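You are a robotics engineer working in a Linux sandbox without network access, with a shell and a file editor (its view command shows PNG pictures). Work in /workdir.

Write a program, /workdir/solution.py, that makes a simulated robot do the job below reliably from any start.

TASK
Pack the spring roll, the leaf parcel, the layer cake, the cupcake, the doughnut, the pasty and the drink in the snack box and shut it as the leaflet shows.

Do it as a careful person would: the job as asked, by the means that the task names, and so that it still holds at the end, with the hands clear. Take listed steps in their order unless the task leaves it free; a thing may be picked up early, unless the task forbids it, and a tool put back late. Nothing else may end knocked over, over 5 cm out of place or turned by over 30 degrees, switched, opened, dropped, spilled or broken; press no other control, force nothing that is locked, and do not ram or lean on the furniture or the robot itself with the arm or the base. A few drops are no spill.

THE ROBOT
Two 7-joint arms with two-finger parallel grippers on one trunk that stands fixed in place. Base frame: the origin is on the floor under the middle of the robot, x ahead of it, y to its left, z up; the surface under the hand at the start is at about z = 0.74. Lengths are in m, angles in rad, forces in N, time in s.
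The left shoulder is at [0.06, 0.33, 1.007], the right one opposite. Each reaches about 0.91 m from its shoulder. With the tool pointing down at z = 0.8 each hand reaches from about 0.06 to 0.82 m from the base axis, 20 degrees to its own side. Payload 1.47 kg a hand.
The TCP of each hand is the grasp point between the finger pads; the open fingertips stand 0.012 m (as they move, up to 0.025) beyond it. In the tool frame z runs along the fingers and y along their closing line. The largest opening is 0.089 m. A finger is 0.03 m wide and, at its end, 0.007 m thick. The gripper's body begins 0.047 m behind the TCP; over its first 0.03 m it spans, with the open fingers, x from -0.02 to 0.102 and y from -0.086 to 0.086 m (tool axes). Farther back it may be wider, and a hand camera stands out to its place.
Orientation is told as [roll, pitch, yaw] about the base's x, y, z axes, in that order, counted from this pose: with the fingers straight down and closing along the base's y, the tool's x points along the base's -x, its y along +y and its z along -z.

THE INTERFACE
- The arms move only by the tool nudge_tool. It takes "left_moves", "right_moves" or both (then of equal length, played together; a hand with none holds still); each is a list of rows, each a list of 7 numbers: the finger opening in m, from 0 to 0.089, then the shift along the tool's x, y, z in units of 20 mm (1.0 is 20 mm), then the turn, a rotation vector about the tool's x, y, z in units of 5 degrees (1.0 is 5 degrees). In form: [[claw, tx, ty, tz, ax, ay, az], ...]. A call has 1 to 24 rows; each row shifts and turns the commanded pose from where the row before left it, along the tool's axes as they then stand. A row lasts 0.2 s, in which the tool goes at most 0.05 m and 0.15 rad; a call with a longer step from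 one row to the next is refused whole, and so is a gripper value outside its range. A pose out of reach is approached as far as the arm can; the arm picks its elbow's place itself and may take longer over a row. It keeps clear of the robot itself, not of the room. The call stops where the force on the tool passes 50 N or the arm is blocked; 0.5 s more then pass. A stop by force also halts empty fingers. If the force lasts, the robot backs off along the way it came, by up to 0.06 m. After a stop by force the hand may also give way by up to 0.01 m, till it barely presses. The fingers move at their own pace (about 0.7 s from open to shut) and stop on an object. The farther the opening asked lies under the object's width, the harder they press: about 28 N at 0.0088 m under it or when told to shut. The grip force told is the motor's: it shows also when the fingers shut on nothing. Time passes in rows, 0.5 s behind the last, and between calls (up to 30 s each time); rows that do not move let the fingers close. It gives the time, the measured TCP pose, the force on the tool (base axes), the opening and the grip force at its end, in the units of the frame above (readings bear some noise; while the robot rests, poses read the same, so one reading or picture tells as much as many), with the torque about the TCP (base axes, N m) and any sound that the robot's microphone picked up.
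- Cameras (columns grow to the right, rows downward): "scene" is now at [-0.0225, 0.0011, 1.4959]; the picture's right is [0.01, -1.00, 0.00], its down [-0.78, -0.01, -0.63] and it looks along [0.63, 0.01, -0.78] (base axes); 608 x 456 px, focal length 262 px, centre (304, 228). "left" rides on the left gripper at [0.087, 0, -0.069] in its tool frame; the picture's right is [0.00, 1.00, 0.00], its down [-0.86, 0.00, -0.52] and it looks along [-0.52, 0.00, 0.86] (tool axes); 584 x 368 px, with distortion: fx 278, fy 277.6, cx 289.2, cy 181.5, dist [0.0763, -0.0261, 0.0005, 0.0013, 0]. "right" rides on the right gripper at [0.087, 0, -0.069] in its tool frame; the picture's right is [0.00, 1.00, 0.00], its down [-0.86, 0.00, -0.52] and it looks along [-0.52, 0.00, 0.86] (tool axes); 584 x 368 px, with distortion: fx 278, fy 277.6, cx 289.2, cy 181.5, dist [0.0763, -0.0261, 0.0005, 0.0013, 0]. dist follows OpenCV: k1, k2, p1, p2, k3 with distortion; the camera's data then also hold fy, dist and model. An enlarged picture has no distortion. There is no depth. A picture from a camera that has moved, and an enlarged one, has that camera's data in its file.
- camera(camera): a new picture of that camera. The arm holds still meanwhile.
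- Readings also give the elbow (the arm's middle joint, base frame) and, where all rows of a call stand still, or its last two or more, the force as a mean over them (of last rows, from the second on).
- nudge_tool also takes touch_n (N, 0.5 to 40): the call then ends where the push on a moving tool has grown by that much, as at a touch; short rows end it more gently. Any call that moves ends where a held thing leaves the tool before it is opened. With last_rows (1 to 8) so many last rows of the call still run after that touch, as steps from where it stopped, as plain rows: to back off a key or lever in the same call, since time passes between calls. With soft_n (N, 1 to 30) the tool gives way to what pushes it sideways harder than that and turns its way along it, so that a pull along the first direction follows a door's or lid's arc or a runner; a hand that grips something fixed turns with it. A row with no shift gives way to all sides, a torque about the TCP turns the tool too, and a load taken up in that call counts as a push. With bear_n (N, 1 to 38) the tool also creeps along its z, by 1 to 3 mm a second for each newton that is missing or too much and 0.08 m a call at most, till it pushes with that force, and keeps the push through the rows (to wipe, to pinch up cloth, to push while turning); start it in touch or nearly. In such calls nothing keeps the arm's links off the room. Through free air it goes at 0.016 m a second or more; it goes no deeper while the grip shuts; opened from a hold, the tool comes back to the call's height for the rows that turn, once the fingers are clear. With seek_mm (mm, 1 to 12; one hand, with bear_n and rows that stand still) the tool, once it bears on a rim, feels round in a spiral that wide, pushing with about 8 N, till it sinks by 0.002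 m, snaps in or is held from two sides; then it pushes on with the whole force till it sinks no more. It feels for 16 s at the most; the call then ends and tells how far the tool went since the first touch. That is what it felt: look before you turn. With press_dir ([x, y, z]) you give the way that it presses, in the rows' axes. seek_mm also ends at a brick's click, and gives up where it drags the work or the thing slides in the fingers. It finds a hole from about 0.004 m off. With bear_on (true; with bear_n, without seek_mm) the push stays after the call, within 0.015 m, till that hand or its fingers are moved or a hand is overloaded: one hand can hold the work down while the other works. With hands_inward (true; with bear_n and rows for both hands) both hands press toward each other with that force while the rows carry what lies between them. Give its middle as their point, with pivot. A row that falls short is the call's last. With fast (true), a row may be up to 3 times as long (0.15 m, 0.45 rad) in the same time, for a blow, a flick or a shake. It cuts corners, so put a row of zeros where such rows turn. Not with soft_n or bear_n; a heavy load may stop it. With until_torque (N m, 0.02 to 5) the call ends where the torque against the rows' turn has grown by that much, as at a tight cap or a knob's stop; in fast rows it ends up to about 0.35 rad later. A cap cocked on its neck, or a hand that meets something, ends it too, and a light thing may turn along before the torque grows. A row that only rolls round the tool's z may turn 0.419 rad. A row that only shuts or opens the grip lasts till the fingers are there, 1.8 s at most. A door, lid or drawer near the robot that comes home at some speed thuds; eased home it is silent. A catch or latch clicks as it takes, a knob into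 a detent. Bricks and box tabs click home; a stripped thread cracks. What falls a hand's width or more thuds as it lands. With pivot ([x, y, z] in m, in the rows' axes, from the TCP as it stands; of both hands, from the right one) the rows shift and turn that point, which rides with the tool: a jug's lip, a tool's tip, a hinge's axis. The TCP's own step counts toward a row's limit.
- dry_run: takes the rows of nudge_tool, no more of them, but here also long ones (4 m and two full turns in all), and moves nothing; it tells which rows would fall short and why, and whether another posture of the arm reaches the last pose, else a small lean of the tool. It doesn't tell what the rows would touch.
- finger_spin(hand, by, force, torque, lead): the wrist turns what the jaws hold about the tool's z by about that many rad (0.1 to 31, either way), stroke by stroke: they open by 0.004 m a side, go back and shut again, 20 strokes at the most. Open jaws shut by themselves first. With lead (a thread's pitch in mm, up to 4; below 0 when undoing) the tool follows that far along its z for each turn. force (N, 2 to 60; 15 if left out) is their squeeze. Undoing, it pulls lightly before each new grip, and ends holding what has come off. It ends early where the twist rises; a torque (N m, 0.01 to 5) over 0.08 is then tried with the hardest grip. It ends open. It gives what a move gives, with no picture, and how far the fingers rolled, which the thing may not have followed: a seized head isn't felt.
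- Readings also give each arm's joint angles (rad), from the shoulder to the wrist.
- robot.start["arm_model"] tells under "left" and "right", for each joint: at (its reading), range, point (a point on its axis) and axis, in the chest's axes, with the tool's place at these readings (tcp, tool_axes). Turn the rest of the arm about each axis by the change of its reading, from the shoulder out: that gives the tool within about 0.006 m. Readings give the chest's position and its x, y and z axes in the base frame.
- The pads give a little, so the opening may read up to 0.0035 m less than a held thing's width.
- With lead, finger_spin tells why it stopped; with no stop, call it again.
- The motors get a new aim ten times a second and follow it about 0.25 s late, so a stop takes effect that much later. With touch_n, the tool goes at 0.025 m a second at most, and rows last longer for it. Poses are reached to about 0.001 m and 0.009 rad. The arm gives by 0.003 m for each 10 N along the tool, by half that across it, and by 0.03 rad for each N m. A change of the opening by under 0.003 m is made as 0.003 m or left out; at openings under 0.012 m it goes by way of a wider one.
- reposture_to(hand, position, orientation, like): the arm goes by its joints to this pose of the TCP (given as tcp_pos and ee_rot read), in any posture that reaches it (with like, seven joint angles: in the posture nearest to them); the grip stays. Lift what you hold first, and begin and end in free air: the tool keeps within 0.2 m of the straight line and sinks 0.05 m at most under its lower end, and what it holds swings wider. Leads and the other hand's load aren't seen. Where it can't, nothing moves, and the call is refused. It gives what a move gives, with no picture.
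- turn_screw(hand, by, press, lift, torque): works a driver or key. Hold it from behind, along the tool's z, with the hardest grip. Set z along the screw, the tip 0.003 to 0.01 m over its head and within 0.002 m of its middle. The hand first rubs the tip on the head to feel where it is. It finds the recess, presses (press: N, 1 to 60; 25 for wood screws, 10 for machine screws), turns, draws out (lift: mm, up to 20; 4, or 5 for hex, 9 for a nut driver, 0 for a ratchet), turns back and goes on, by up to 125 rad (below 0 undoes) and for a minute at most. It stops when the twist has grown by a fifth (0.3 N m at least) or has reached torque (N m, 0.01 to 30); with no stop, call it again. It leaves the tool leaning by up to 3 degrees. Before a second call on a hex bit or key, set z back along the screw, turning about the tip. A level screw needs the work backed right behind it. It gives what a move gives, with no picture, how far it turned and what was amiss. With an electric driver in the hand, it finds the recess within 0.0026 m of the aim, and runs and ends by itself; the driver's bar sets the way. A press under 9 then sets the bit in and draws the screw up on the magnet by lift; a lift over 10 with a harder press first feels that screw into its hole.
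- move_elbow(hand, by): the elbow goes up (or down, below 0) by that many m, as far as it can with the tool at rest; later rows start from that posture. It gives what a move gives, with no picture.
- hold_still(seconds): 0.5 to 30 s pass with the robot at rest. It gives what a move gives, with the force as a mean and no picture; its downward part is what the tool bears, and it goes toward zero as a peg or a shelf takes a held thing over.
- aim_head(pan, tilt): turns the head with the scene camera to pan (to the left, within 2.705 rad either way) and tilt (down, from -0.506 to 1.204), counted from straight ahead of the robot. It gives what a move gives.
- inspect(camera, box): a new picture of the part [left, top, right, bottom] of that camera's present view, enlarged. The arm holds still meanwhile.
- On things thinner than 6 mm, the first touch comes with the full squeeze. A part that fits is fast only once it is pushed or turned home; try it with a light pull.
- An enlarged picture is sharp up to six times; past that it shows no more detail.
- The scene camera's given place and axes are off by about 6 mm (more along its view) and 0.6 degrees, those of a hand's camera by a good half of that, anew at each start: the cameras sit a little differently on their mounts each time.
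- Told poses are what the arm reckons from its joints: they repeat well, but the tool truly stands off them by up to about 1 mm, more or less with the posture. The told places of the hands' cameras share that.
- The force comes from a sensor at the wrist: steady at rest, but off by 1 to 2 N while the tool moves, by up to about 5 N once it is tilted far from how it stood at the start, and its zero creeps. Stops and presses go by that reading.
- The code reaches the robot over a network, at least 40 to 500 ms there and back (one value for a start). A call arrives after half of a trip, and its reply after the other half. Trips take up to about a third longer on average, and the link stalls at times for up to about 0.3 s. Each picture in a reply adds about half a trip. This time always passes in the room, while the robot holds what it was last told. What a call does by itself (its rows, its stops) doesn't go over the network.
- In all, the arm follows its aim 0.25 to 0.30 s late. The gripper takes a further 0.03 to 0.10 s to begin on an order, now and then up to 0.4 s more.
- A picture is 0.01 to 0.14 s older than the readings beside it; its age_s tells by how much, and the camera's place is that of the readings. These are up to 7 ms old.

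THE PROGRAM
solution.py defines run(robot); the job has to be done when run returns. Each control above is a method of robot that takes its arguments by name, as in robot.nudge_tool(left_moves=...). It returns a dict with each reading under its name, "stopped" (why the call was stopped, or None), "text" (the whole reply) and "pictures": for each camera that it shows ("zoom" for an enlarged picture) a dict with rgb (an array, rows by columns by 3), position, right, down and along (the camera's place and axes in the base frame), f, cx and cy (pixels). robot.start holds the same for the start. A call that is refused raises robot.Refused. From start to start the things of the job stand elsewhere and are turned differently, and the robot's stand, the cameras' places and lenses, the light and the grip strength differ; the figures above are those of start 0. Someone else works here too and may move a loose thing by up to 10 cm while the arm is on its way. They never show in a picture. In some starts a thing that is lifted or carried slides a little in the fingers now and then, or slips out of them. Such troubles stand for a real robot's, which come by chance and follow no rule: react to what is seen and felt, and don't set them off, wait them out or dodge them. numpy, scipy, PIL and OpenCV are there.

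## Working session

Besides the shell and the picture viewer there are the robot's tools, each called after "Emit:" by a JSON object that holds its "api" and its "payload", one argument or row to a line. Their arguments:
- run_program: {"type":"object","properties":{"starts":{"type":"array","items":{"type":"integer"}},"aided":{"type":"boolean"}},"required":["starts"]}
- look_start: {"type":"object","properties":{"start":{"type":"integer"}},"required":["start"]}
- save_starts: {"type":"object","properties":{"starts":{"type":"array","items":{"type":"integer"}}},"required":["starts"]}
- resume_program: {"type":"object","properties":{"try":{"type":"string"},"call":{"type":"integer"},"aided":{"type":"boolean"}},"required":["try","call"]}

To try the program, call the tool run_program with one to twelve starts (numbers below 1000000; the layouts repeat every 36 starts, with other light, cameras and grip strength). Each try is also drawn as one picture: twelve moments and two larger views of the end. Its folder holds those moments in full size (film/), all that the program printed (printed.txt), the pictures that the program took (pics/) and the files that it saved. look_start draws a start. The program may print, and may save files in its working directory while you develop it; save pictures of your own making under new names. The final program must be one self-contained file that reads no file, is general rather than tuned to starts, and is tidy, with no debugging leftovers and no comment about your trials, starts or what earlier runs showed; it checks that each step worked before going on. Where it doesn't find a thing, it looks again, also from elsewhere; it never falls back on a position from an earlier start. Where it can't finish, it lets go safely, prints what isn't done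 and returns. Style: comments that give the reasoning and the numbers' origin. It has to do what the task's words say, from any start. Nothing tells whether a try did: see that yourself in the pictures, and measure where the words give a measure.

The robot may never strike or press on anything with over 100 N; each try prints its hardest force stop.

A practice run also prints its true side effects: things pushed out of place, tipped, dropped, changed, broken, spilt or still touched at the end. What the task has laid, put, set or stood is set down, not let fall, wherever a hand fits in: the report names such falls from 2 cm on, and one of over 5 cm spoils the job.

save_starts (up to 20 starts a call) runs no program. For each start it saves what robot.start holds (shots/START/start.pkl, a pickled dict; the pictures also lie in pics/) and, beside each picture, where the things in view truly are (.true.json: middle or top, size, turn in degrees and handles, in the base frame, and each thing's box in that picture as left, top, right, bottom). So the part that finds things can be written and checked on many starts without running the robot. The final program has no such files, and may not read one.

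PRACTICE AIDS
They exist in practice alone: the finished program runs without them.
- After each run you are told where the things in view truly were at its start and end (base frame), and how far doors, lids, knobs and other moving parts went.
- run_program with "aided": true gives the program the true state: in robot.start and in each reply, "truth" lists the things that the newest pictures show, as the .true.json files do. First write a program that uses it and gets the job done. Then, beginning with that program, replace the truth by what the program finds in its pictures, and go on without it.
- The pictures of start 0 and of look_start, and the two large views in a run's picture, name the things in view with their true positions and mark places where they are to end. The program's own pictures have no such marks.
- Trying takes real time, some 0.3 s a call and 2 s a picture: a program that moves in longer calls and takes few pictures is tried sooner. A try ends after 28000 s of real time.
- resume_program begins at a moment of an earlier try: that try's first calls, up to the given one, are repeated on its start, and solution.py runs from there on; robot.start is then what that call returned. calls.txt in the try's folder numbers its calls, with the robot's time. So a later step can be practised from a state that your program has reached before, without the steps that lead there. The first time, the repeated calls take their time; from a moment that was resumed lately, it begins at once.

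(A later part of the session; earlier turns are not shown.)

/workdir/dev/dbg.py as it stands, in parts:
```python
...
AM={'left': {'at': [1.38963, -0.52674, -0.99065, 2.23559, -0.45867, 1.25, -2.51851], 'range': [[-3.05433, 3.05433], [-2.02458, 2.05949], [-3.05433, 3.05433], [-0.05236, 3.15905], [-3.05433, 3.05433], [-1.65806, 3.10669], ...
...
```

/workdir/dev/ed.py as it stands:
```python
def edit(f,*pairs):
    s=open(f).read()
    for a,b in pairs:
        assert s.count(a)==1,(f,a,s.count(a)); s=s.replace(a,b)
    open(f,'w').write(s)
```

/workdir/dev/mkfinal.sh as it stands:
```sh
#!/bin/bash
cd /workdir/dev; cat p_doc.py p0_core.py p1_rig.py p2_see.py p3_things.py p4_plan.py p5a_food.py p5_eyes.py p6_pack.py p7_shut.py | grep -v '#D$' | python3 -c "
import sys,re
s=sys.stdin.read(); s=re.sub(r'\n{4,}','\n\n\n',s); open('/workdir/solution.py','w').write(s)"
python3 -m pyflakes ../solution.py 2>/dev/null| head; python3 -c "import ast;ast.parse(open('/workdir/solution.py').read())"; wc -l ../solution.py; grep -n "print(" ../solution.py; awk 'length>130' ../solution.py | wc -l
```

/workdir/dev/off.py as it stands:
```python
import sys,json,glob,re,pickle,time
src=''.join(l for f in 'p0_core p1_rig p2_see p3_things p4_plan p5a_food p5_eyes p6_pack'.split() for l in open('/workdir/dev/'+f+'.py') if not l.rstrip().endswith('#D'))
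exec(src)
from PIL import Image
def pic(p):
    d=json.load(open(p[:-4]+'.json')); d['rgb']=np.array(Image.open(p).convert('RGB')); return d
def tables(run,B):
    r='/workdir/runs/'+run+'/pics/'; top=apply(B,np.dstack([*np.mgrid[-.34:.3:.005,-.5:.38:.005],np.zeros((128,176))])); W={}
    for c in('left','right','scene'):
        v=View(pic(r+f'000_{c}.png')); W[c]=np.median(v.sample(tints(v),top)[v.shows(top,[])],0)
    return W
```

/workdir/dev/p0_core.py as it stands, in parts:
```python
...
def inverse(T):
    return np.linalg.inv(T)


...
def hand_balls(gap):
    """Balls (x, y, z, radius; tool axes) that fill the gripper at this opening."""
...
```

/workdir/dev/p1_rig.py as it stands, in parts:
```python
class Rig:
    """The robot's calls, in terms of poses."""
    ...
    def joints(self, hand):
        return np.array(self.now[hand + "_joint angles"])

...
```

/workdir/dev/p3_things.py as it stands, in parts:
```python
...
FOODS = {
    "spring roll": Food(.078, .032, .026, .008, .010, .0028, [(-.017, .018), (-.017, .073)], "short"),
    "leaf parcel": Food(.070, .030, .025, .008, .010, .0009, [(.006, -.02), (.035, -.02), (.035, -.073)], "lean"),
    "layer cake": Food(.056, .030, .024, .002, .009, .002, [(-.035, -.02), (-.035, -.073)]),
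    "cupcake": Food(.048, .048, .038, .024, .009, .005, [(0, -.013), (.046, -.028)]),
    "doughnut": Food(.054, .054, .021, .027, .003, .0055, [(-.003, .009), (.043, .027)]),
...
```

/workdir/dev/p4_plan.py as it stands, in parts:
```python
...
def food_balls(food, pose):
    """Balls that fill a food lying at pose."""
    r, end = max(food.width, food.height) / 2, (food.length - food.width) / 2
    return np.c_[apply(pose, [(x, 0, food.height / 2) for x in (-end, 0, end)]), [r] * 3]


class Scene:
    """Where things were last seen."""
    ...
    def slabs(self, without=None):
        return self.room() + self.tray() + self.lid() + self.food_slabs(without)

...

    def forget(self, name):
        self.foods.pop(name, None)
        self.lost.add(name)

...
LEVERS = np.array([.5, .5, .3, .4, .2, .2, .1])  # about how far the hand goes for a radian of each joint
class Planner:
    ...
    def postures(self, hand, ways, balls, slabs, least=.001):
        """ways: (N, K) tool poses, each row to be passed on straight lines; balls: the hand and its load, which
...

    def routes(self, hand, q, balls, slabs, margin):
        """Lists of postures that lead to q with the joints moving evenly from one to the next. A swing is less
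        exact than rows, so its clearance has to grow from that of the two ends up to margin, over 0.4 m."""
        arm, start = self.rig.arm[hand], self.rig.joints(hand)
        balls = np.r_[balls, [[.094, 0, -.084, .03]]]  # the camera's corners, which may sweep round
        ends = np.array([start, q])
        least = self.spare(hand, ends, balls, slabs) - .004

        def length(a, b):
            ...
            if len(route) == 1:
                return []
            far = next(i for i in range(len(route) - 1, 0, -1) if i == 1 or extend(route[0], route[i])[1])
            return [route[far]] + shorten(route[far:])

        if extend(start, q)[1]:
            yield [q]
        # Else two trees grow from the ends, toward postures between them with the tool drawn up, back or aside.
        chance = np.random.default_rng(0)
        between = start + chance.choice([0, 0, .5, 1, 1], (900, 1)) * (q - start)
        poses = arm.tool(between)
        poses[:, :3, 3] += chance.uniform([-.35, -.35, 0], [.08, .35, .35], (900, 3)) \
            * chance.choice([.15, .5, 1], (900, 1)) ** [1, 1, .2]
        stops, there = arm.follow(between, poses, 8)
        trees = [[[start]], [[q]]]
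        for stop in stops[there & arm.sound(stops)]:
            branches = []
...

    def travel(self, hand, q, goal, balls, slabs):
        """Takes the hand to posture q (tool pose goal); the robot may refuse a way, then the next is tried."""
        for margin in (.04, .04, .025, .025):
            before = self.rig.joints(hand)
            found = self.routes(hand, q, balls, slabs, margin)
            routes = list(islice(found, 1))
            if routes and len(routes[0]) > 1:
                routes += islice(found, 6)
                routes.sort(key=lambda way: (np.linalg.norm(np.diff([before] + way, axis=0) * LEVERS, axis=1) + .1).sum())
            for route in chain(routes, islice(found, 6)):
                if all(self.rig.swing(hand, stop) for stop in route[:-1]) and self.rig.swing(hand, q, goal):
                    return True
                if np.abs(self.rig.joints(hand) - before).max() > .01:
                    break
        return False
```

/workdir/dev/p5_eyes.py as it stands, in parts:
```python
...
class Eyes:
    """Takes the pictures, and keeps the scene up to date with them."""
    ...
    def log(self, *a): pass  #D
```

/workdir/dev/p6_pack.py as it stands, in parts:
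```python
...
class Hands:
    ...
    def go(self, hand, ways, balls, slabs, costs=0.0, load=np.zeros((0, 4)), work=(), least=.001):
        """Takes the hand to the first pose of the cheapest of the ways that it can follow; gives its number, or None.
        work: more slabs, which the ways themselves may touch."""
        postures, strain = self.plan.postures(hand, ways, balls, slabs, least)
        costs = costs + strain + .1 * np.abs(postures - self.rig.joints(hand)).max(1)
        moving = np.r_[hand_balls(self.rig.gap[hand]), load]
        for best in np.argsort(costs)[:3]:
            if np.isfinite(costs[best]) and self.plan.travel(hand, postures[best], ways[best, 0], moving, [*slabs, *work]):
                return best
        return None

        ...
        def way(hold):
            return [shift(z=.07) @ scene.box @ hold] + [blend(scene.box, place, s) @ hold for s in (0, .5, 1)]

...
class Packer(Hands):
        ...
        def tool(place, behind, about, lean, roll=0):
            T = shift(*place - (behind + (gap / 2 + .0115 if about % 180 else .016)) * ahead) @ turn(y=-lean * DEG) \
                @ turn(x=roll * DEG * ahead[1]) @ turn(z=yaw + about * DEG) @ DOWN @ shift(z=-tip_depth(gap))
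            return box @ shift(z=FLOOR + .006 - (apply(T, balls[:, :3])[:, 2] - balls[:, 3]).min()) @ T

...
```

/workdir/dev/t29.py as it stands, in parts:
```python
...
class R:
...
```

```bash
cd /workdir/dev; cat > t40.py <<'E'
from t29 import *
import os
def carries(lo=59):
    for d in sorted(glob.glob('/workdir/runs/0[3-9]*')):
        r=os.path.basename(d)
        if not os.path.exists(d+'/log.pkl') or int(r[:3])<lo or int(r[:3])>69: continue
        E=pickle.load(open(d+'/log.pkl','rb'))
        for a,b in zip(E,E[1:]):
            if a['tag'].startswith('sag pick') and b['tag'].startswith('sag put') and 'grip' in b:
                n=next(k for k in FOODS if k in a['tag']); yield r,n,a,b
def mk(e):
    r=R(); r.start=dict(e['now'],arm_model=AM); rig=Rig(r); S=e['scene']
    E=Eyes.__new__(Eyes); E.glimpses=[]; E.rig=rig; E.scene=sc=Scene(S['box']); sc.bench=S['bench']; sc.leaflet=S['leaflet']; sc.foods=dict(S['foods'])
    return Packer(rig,E)
def run(a,b,n):
    P=mk(a); h=a['camera']; q=np.array(b['now'][h+'_joint angles']); stops=[P.rig.joints(h)]
    P.rig.swing=lambda hand,q,goal=None: stops.append(q) or True
    load=food_balls(FOODS[n],inverse(b['grip'])); t=time.time()
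    kw={'over':P.scene.top()} if hasattr(P.scene,'top') else {}
    ok=P.plan.travel(h,q,None,np.r_[hand_balls(P.rig.gap[h]),load],P.scene.slabs(n),**kw); t=time.time()-t
    if not ok: return None
    W=np.concatenate([np.linspace(x,y,20) for x,y in zip(stops,stops[1:])]); T=inverse(P.scene.bench)@P.rig.arm[h].tool(W)
    return len(stops)-1,T[:,0,3].min(),T[:,2,3].max(),np.linalg.norm(np.diff(T[:,:3,3],axis=0),axis=1).sum(),np.degrees(np.arccos(np.clip(-T[:,2,2],-1,1))).max(),t,np.abs(q-stops[0]).max()
if __name__=='__main__':
    rows=[]
    for r,n,a,b in carries():
        x=run(a,b,n)
        if x is None: print(r,n,'none'); continue
        rows.append(x)
        if x[1]<-.31 or x[2]>.33: print(r,n,a['camera'],np.round(x,2))
    rows=np.array(rows); print(len(rows)); np.set_printoptions(precision=3,suppress=True)
    print('stops minu maxz len tilt time dq'); print(np.percentile(rows,[0,5,25,50,75,95,100],axis=0)); print(rows.mean(0))
E
time python3 t40.py
```

```text
059_start60 leaf parcel right [ 4.   -0.23  0.35  0.97 14.25  0.28  1.62]
059_start60 layer cake right [ 3.   -0.33  0.46  0.97  2.11  0.36  2.37]
059_start60 pasty right [ 2.   -0.41  0.47  1.18  5.05  0.27  1.62]
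059_start60 drink left [ 3.   -0.28  0.35  0.9   5.69  0.21  0.75]
059_start72 spring roll right [ 3.   -0.14  0.41  0.87 13.86  0.68  1.  ]
059_start72 leaf parcel right [ 2.   -0.26  0.35  0.84  7.09  0.18  0.65]
059_start72 layer cake right [ 2.   -0.44  0.34  0.84  5.02  0.1   0.73]
059_start72 cupcake left [ 5.   -0.33  0.36  0.97 30.23  1.8   1.2 ]
059_start72 pasty left [ 3.   -0.24  0.39  0.92 10.21  0.95  1.42]
059_start72 drink left [ 4.   -0.16  0.44  0.79  0.35  0.33  0.88]
059_start73 spring roll right [ 2.   -0.39  0.34  0.88  5.41  0.21  1.72]
059_start73 leaf parcel right [ 3.   -0.17  0.46  0.97  0.72  0.36  2.04]
059_start73 cupcake left [ 3.   -0.18  0.34  0.57  0.49  0.14  0.76]
059_start73 doughnut left [ 3.   -0.26  0.42  0.94 15.28  0.23  1.39]
059_start73 pasty right [ 2.   -0.45  0.34  0.82  2.35  0.18  1.53]
059_start74 pasty right [ 3.   -0.23  0.42  0.91 32.99  0.57  1.17]
059_start75 cupcake left [ 2.   -0.46  0.36  1.02 16.48  0.17  1.09]
059_start75 drink left [ 3.   -0.17  0.33  0.86  1.19  0.21  0.69]
059_start76 layer cake right [ 2.   -0.19  0.35  0.66 20.1   0.25  1.72]
059_start76 doughnut left [ 3.   -0.34  0.34  0.93  1.24  0.25  1.15]
059_start76 drink left [ 3.   -0.26  0.37  1.07 10.3   0.47  4.48]
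059_start77 layer cake right [ 4.   -0.21  0.33  0.74  0.62  0.56  4.37]
059_start77 pasty left [ 2.   -0.19  0.34  0.91 20.1   0.17  3.02]
059_start77 drink left [ 3.   -0.29  0.42  1.06 10.38  1.23  1.52]
059_start78 leaf parcel right [ 5.   -0.14  0.37  0.78  2.3   0.67  0.7 ]
062_start74 layer cake right [ 2.   -0.18  0.36  0.63  0.25  0.21  0.93]
062_start74 doughnut left [ 3.   -0.18  0.35  0.76 31.63  0.24  1.33]
067_start72 layer cake left [ 2.   -0.24  0.34  0.57  0.71  0.08  0.63]
067_start72 cupcake left [ 3.   -0.2   0.35  0.97  2.24  0.19  0.85]
067_start72 doughnut left [ 3.   -0.41  0.34  0.96  1.15  0.23  1.11]
067_start72 pasty left [ 3.   -0.29  0.42  0.97 12.74  0.22  1.46]
067_start72 drink left [ 4.   -0.28  0.35  1.15  1.79  0.2   0.86]
067_start77 pasty left [ 2.   -0.19  0.34  0.91 20.08  0.17  3.02]
067_start77 pasty left [ 3.   -0.44  0.34  1.   10.11  0.23  2.41]
067_start77 drink left [ 3.   -0.2   0.38  1.01 10.97  0.73  1.49]
068_start80 leaf parcel right [ 3.   -0.07  0.46  0.87  3.52  0.2   0.39]
068_start83 leaf parcel left [ 2.   -0.19  0.34  0.9  52.05  0.11  1.19]
068_start83 cupcake left [ 3.   -0.36  0.35  1.15 10.15  0.44  3.71]
068_start83 doughnut left [ 3.   -0.19  0.41  0.82  2.3   0.2   0.69]
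068_start83 pasty right [ 3.   -0.25  0.45  1.03  4.81  0.98  1.15]
068_start83 drink left [ 3.   -0.28  0.41  0.85  0.36  0.75  1.17]
068_start84 leaf parcel right [ 2.   -0.19  0.34  0.76  8.41  0.16  0.66]
068_start84 layer cake right [ 2.   -0.42  0.34  0.82  5.75  0.1   0.66]
068_start84 cupcake left [ 4.   -0.23  0.35  1.04 22.61  2.79  1.18]
068_start84 pasty left [ 2.   -0.12  0.34  0.53 11.    0.09  0.39]
068_start84 drink right [ 3.   -0.29  0.41  0.96 10.33  1.32  3.89]
068_start85 layer cake right [ 2.   -0.31  0.35  0.86  3.88  0.15  0.37]
068_start85 drink left [ 4.   -0.12  0.35  1.13  6.85  0.3   0.67]
069_start79 spring roll right [ 2.   -0.35  0.33  0.77  7.01  0.2   2.25]
069_start79 leaf parcel right [ 2.   -0.25  0.34  0.74  2.    0.1   0.54]
069_start79 layer cake left [ 3.   -0.16  0.35  1.02  5.07  0.22  1.34]
069_start79 pasty left [ 3.   -0.16  0.34  0.81 10.73  0.16  1.54]
069_start79 drink left [ 3.   -0.2   0.35  1.09  2.72  0.22  0.45]
069_start81 leaf parcel right [ 2.   -0.25  0.34  0.87 11.06  0.18  2.22]
069_start81 cupcake right [ 4.   -0.07  0.45  0.96  5.01  0.71  0.71]
069_start81 doughnut left [ 4.   -0.12  0.34  1.02  0.96  0.48  0.88]
069_start81 drink left [ 4.   -0.23  0.4   0.98 40.71  7.41  1.08]
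069_start82 layer cake right [ 2.   -0.29  0.42  1.06 40.11  1.37  1.91]
069_start82 doughnut left [ 3.   -0.32  0.42  1.18 17.71  0.5   1.03]
069_start82 drink left [ 2.   -0.29  0.36  0.9  40.19  0.15  1.86]
069_start86 leaf parcel left [ 3.   -0.18  0.34  0.67  1.36  0.16  1.49]
069_start86 layer cake left [ 3.   -0.13  0.34  0.87 14.31  0.19  0.66]
069_start86 cupcake right [ 2.   -0.45  0.34  0.93  1.93  0.15  0.69]
069_start87 spring roll right [ 4.   -0.31  0.29  1.06 12.88  0.96  3.41]
069_start87 layer cake right [ 3.   -0.19  0.46  0.93  5.6   0.32  1.14]
069_start87 cupcake left [ 2.   -0.25  0.34  0.9  30.91  0.16  1.64]
069_start87 pasty left [ 3.   -0.29  0.35  1.12  9.9   0.36  5.03]
069_start87 drink left [ 2.   -0.26  0.38  0.87 22.3   0.14  1.74]
069_start88 leaf parcel right [ 4.   -0.25  0.34  0.78  0.7   0.47  1.97]
069_start88 cupcake left [ 3.   -0.19  0.42  0.85  2.51  0.26  1.24]
069_start88 cupcake left [ 4.   -0.26  0.42  0.89 10.35  0.49  3.29]
069_start88 doughnut left [ 2.   -0.35  0.47  1.2  10.69  0.22  1.6 ]
069_start88 pasty left [ 3.   -0.29  0.4   0.86  9.91  0.81  2.6 ]
069_start88 drink left [ 3.   -0.44  0.38  1.02  1.41  0.15  0.5 ]
069_start89 spring roll right [ 2.   -0.46  0.34  0.91  4.15  0.2   1.21]
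069_start89 doughnut left [ 2.   -0.18  0.33  0.81 40.05  0.19  1.35]
069_start89 drink left [ 3.   -0.18  0.35  0.97  5.76  0.25  1.45]
069_start90 doughnut left [ 3.   -0.38  0.41  1.32 20.06  0.53  1.53]
069_start90 pasty left [ 2.   -0.21  0.34  0.75 14.78  0.13  1.07]
069_start90 drink left [ 2.   -0.13  0.44  0.91 31.36  0.24  1.45]
069_start90 drink left [ 3.   -0.16  0.35  0.65  1.08  0.15  0.96]
199
stops minu maxz len tilt time dq
[[ 1.    -0.457  0.119  0.067  0.063  0.002  0.164]
 [ 1.9   -0.388  0.133  0.267  0.232  0.074  0.404]
 [ 2.    -0.258  0.295  0.525  0.567  0.138  0.691]
 [ 3.    -0.191  0.315  0.702  2.114  0.199  1.065]
 [ 3.    -0.16   0.347  0.902 10.256  0.361  1.721]
 [ 4.    -0.06   0.425  1.064 31.386  1.047  3.3  ]
 [ 5.     0.062  0.473  1.323 52.051  7.408  5.029]]
[ 2.613 -0.207  0.31   0.699  7.179  0.357  1.325]
real	1m12.341s
user	1m12.052s
sys	0m0.060s
```

```bash
cd /workdir/dev; mkdir -p bak4; cp p*.py bak4/; python3 - <<'E'
from ed import edit
edit('p4_plan.py',
('''    def forget(self, name):''','''    def hazard(self, tools):
        """How bad a slip at the worst of these tool poses would be: the higher the worse, and far worse near the
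        table's edge, which lies 0.365 in front of where the box stood."""
        u, _, height = (inverse(self.bench) @ tools)[..., :3, 3].T
        return (3 * height + 20 * np.maximum(-.28 - u, 0)).max()

    def forget(self, name):'''),
('''    def travel(self, hand, q, goal, balls, slabs):
        """Takes the hand to posture q (tool pose goal); the robot may refuse a way, then the next is tried."""
        for margin in (.04, .04, .025, .025):
            before = self.rig.joints(hand)
''','''    def travel(self, hand, q, goal, balls, slabs, hazard=None):
        """Takes the hand to posture q (tool pose goal); the robot may refuse a way, then the next is tried.
        hazard: with a load, the further cost of the tool poses on a way."""
        def cost(route):
            stops = np.array([before] + route)
            return (np.linalg.norm(np.diff(stops, axis=0) * LEVERS, axis=1) + .1).sum() \\
                + (hazard(self.rig.arm[hand].tool(np.linspace(stops[:-1], stops[1:], 8))) if hazard else 0)

        for margin in (.04, .04, .025, .025):
            before = self.rig.joints(hand)
'''),
('''                routes += islice(found, 6)
                routes.sort(key=lambda way: (np.linalg.norm(np.diff([before] + way, axis=0) * LEVERS, axis=1) + .1).sum())
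''','''                routes = sorted(chain(routes, islice(found, 20 if hazard else 6)), key=cost)
'''))
edit('p6_pack.py',
('''        moving = np.r_[hand_balls(self.rig.gap[hand]), load]
        for best in np.argsort(costs)[:3]:
            if np.isfinite(costs[best]) and self.plan.travel(hand, postures[best], ways[best, 0], moving, [*slabs, *work]):
''','''        moving, hazard = np.r_[hand_balls(self.rig.gap[hand]), load], self.scene.hazard if len(load) else None
        for best in np.argsort(costs)[:3]:
            if np.isfinite(costs[best]) \\
                    and self.plan.travel(hand, postures[best], ways[best, 0], moving, [*slabs, *work], hazard):
'''))
E
sed -i "s/kw={'over':P.scene.top()} if hasattr(P.scene,'top') else {}/kw={'hazard':P.scene.hazard}/; s/if x\[1\]<-.31 or x\[2\]>.33/if x[1]<-.31 or x[2]>.38/" t40.py; time python3 t40.py
```

```text
059_start60 layer cake right [ 3.   -0.3   0.46  0.91  2.11  0.85  2.37]
059_start60 pasty right [ 2.   -0.41  0.47  1.18  5.05  0.51  1.62]
059_start72 spring roll right [ 3.   -0.16  0.41  0.87 13.86  1.17  1.  ]
059_start72 cupcake left [ 5.   -0.33  0.36  0.97 30.23  2.64  1.2 ]
059_start72 pasty left [ 3.   -0.24  0.39  0.92 10.21  1.34  1.42]
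059_start73 doughnut left [ 3.   -0.26  0.42  0.94 15.28  0.44  1.39]
059_start74 pasty right [ 3.   -0.23  0.42  0.91 32.99  1.09  1.17]
059_start75 cupcake left [ 2.   -0.46  0.36  1.02 16.48  0.39  1.09]
059_start77 drink left [ 3.   -0.29  0.42  1.06 10.38  1.61  1.52]
067_start72 cupcake left [ 3.   -0.19  0.42  0.82  1.81  0.43  0.85]
067_start72 pasty left [ 3.   -0.29  0.42  0.97 12.74  0.49  1.46]
067_start77 drink left [ 3.   -0.2   0.38  1.01 10.97  1.1   1.49]
068_start83 spring roll right [ 4.   -0.15  0.38  0.96  2.77  1.16  0.72]
068_start83 cupcake left [ 3.   -0.36  0.35  1.15 10.15  0.94  3.71]
068_start83 doughnut left [ 3.   -0.19  0.41  0.82  2.3   0.46  0.69]
068_start83 drink left [ 3.   -0.28  0.41  0.85  0.36  1.25  1.17]
068_start84 drink right [ 4.   -0.23  0.39  0.8  10.31  2.04  3.89]
068_start85 doughnut left [ 3.   -0.19  0.47  1.17  1.21  1.86  2.41]
069_start79 layer cake left [ 4.   -0.14  0.42  0.86  3.06  0.54  1.34]
069_start82 doughnut left [ 3.   -0.32  0.42  1.18 17.71  1.    1.03]
069_start87 spring roll right [ 4.   -0.31  0.29  1.06 12.88  2.15  3.41]
069_start88 cupcake left [ 3.   -0.19  0.42  0.85  2.51  0.54  1.24]
069_start88 cupcake left [ 4.   -0.26  0.42  0.89 10.35  1.13  3.29]
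069_start88 doughnut left [ 3.   -0.26  0.42  0.96 11.58  0.5   1.6 ]
069_start89 spring roll right [ 3.   -0.19  0.46  0.84  2.29  0.35  1.21]
069_start90 drink left [ 2.   -0.13  0.44  0.91 31.36  0.48  1.45]
199
stops minu maxz len tilt time dq
[[ 1.    -0.456  0.119  0.067  0.063  0.002  0.164]
 [ 1.9   -0.291  0.13   0.224  0.232  0.135  0.404]
 [ 2.    -0.24   0.198  0.42   0.584  0.295  0.691]
 [ 3.    -0.186  0.299  0.62   2.035  0.441  1.065]
 [ 3.    -0.154  0.33   0.866 10.212  0.818  1.721]
 [ 4.    -0.054  0.422  1.023 31.386  1.86   3.3  ]
 [ 5.     0.062  0.473  1.184 52.051  8.126  5.029]]
[ 2.648 -0.19   0.277  0.631  7.007  0.662  1.325]
real	2m12.675s
user	2m12.567s
sys	0m0.077s
```

```bash
cd /workdir/dev; python3 - <<'E'
from ed import edit
edit('p4_plan.py',
('''    def routes(self, hand, q, balls, slabs, margin):''','''    def routes(self, hand, q, balls, slabs, margin, seed):'''),
('''default_rng(0)''','''default_rng(seed)'''),
('''            found = self.routes(hand, q, balls, slabs, margin)
''','''            found = self.routes(hand, q, balls, slabs, margin, 0)
'''),
('''                routes = sorted(chain(routes, islice(found, 20 if hazard else 6)), key=cost)
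''','''                routes += islice(found, 6)
                for seed in range(1, 6) if hazard else ():  # the routes of one search share their first legs
                    routes += islice(self.routes(hand, q, balls, slabs, margin, seed), 3)
                routes.sort(key=cost)
'''))
E
time python3 t40.py
```

```text
059_start60 drink left [ 3.   -0.28  0.4   0.85  8.65  1.52  0.75]
059_start72 spring roll right [ 3.   -0.17  0.4   0.88 11.01  2.25  1.  ]
059_start73 drink left [ 3.   -0.2   0.43  0.84  0.72  3.29  0.67]
059_start76 cupcake left [ 3.   -0.29  0.4   1.14 40.18  4.09  2.68]
059_start76 drink left [ 3.   -0.26  0.43  0.99 10.59  3.17  4.48]
059_start77 drink left [ 3.   -0.22  0.39  0.94 10.54  1.79  1.52]
067_start72 cupcake left [ 3.   -0.28  0.38  1.03  1.1   1.24  0.85]
067_start77 drink left [ 3.   -0.2   0.38  1.01 10.97  1.49  1.49]
068_start83 doughnut left [ 3.   -0.19  0.41  0.82  2.3   1.14  0.69]
068_start83 drink left [ 3.   -0.25  0.39  0.85  0.36  3.42  1.17]
068_start84 spring roll right [ 3.   -0.15  0.4   0.89  4.01  1.94  0.66]
068_start84 drink right [ 3.   -0.2   0.39  0.91 10.77  3.02  3.89]
068_start85 drink left [ 3.   -0.14  0.39  0.97  2.    0.9   0.67]
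069_start82 layer cake right [ 3.   -0.29  0.41  1.1  40.87  5.09  1.91]
069_start82 doughnut left [ 4.   -0.2   0.41  0.9  10.11  4.17  1.03]
069_start86 layer cake left [ 3.   -0.14  0.38  1.02 10.4   0.93  0.66]
069_start87 pasty left [ 3.   -0.2   0.45  0.92 10.43  2.39  5.03]
069_start88 cupcake left [ 4.   -0.19  0.38  0.75  0.21  1.66  1.24]
069_start88 doughnut left [ 3.   -0.21  0.41  0.93 10.72  1.82  1.6 ]
199
stops minu maxz len tilt time dq
[[ 1.    -0.296  0.119  0.067  0.063  0.002  0.164]
 [ 1.9   -0.28   0.13   0.224  0.247  0.289  0.404]
 [ 2.    -0.236  0.165  0.353  0.733  0.535  0.691]
 [ 2.    -0.191  0.211  0.545  2.118  0.829  1.065]
 [ 3.    -0.138  0.309  0.809 10.109  1.632  1.721]
 [ 4.    -0.053  0.396  0.986 30.588  3.475  3.3  ]
 [ 5.     0.062  0.455  1.24  52.051 13.59   5.029]]
[ 2.548 -0.184  0.239  0.577  6.776  1.343  1.325]
real	4m28.368s
user	4m27.484s
sys	0m0.126s
```

```bash
cd /workdir/dev; python3 - <<'E'
from ed import edit
edit('p4_plan.py',
('''        """Takes the hand to posture q (tool pose goal); the robot may refuse a way, then the next is tried.
        hazard: with a load, the further cost of the tool poses on a way."""''',
'''        """Takes the hand to posture q (tool pose goal); the robot may refuse a way, then the next is tried.
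        With a load, hazard gives the further cost of a way's tool poses, and more routes are compared."""'''))
E
./mkfinal.sh; awk 'length>124' ../solution.py | wc -l; cp ../solution.py final_v3.py; diff final_v2.py final_v3.py
```

```text
1779 ../solution.py
1375:                print(f"The {name} slipped out of the fingers and fell.")
1777:        print(f"Stopped, as {trouble}. Not packed: {', '.join(left_out) or 'nothing'}. The box isn't shut.")
1779:        print("All seven are in the box, and it is shut.")
0
0
545a546,551
>     def hazard(self, tools):
>         """How bad a slip at the worst of these tool poses would be: the higher the worse, and far worse near the
>         table's edge, which lies 0.365 in front of where the box stood."""
>         u, _, height = (inverse(self.bench) @ tools)[..., :3, 3].T
>         return (3 * height + 20 * np.maximum(-.28 - u, 0)).max()
> 
613c619
<     def routes(self, hand, q, balls, slabs, margin):
---
>     def routes(self, hand, q, balls, slabs, margin, seed):
640c646
<         chance = np.random.default_rng(0)
---
>         chance = np.random.default_rng(seed)
659,660c665,672
<     def travel(self, hand, q, goal, balls, slabs):
<         """Takes the hand to posture q (tool pose goal); the robot may refuse a way, then the next is tried."""
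---
>     def travel(self, hand, q, goal, balls, slabs, hazard=None):
>         """Takes the hand to posture q (tool pose goal); the robot may refuse a way, then the next is tried.
>         With a load, hazard gives the further cost of a way's tool poses, and more routes are compared."""
>         def cost(route):
>             stops = np.array([before] + route)
>             return (np.linalg.norm(np.diff(stops, axis=0) * LEVERS, axis=1) + .1).sum() \
>                 + (hazard(self.rig.arm[hand].tool(np.linspace(stops[:-1], stops[1:], 8))) if hazard else 0)
> 
663c675
<             found = self.routes(hand, q, balls, slabs, margin)
---
>             found = self.routes(hand, q, balls, slabs, margin, 0)
667c679,681
<                 routes.sort(key=lambda way: (np.linalg.norm(np.diff([before] + way, axis=0) * LEVERS, axis=1) + .1).sum())
---
>                 for seed in range(1, 6) if hazard else ():  # the routes of one search share their first legs
>                     routes += islice(self.routes(hand, q, balls, slabs, margin, seed), 3)
>                 routes.sort(key=cost)
1018c1032
<         moving = np.r_[hand_balls(self.rig.gap[hand]), load]
---
>         moving, hazard = np.r_[hand_balls(self.rig.gap[hand]), load], self.scene.hazard if len(load) else None
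1020c1034,1035
<             if np.isfinite(costs[best]) and self.plan.travel(hand, postures[best], ways[best, 0], moving, [*slabs, *work]):
---
>             if np.isfinite(costs[best]) \
>                     and self.plan.travel(hand, postures[best], ways[best, 0], moving, [*slabs, *work], hazard):
```

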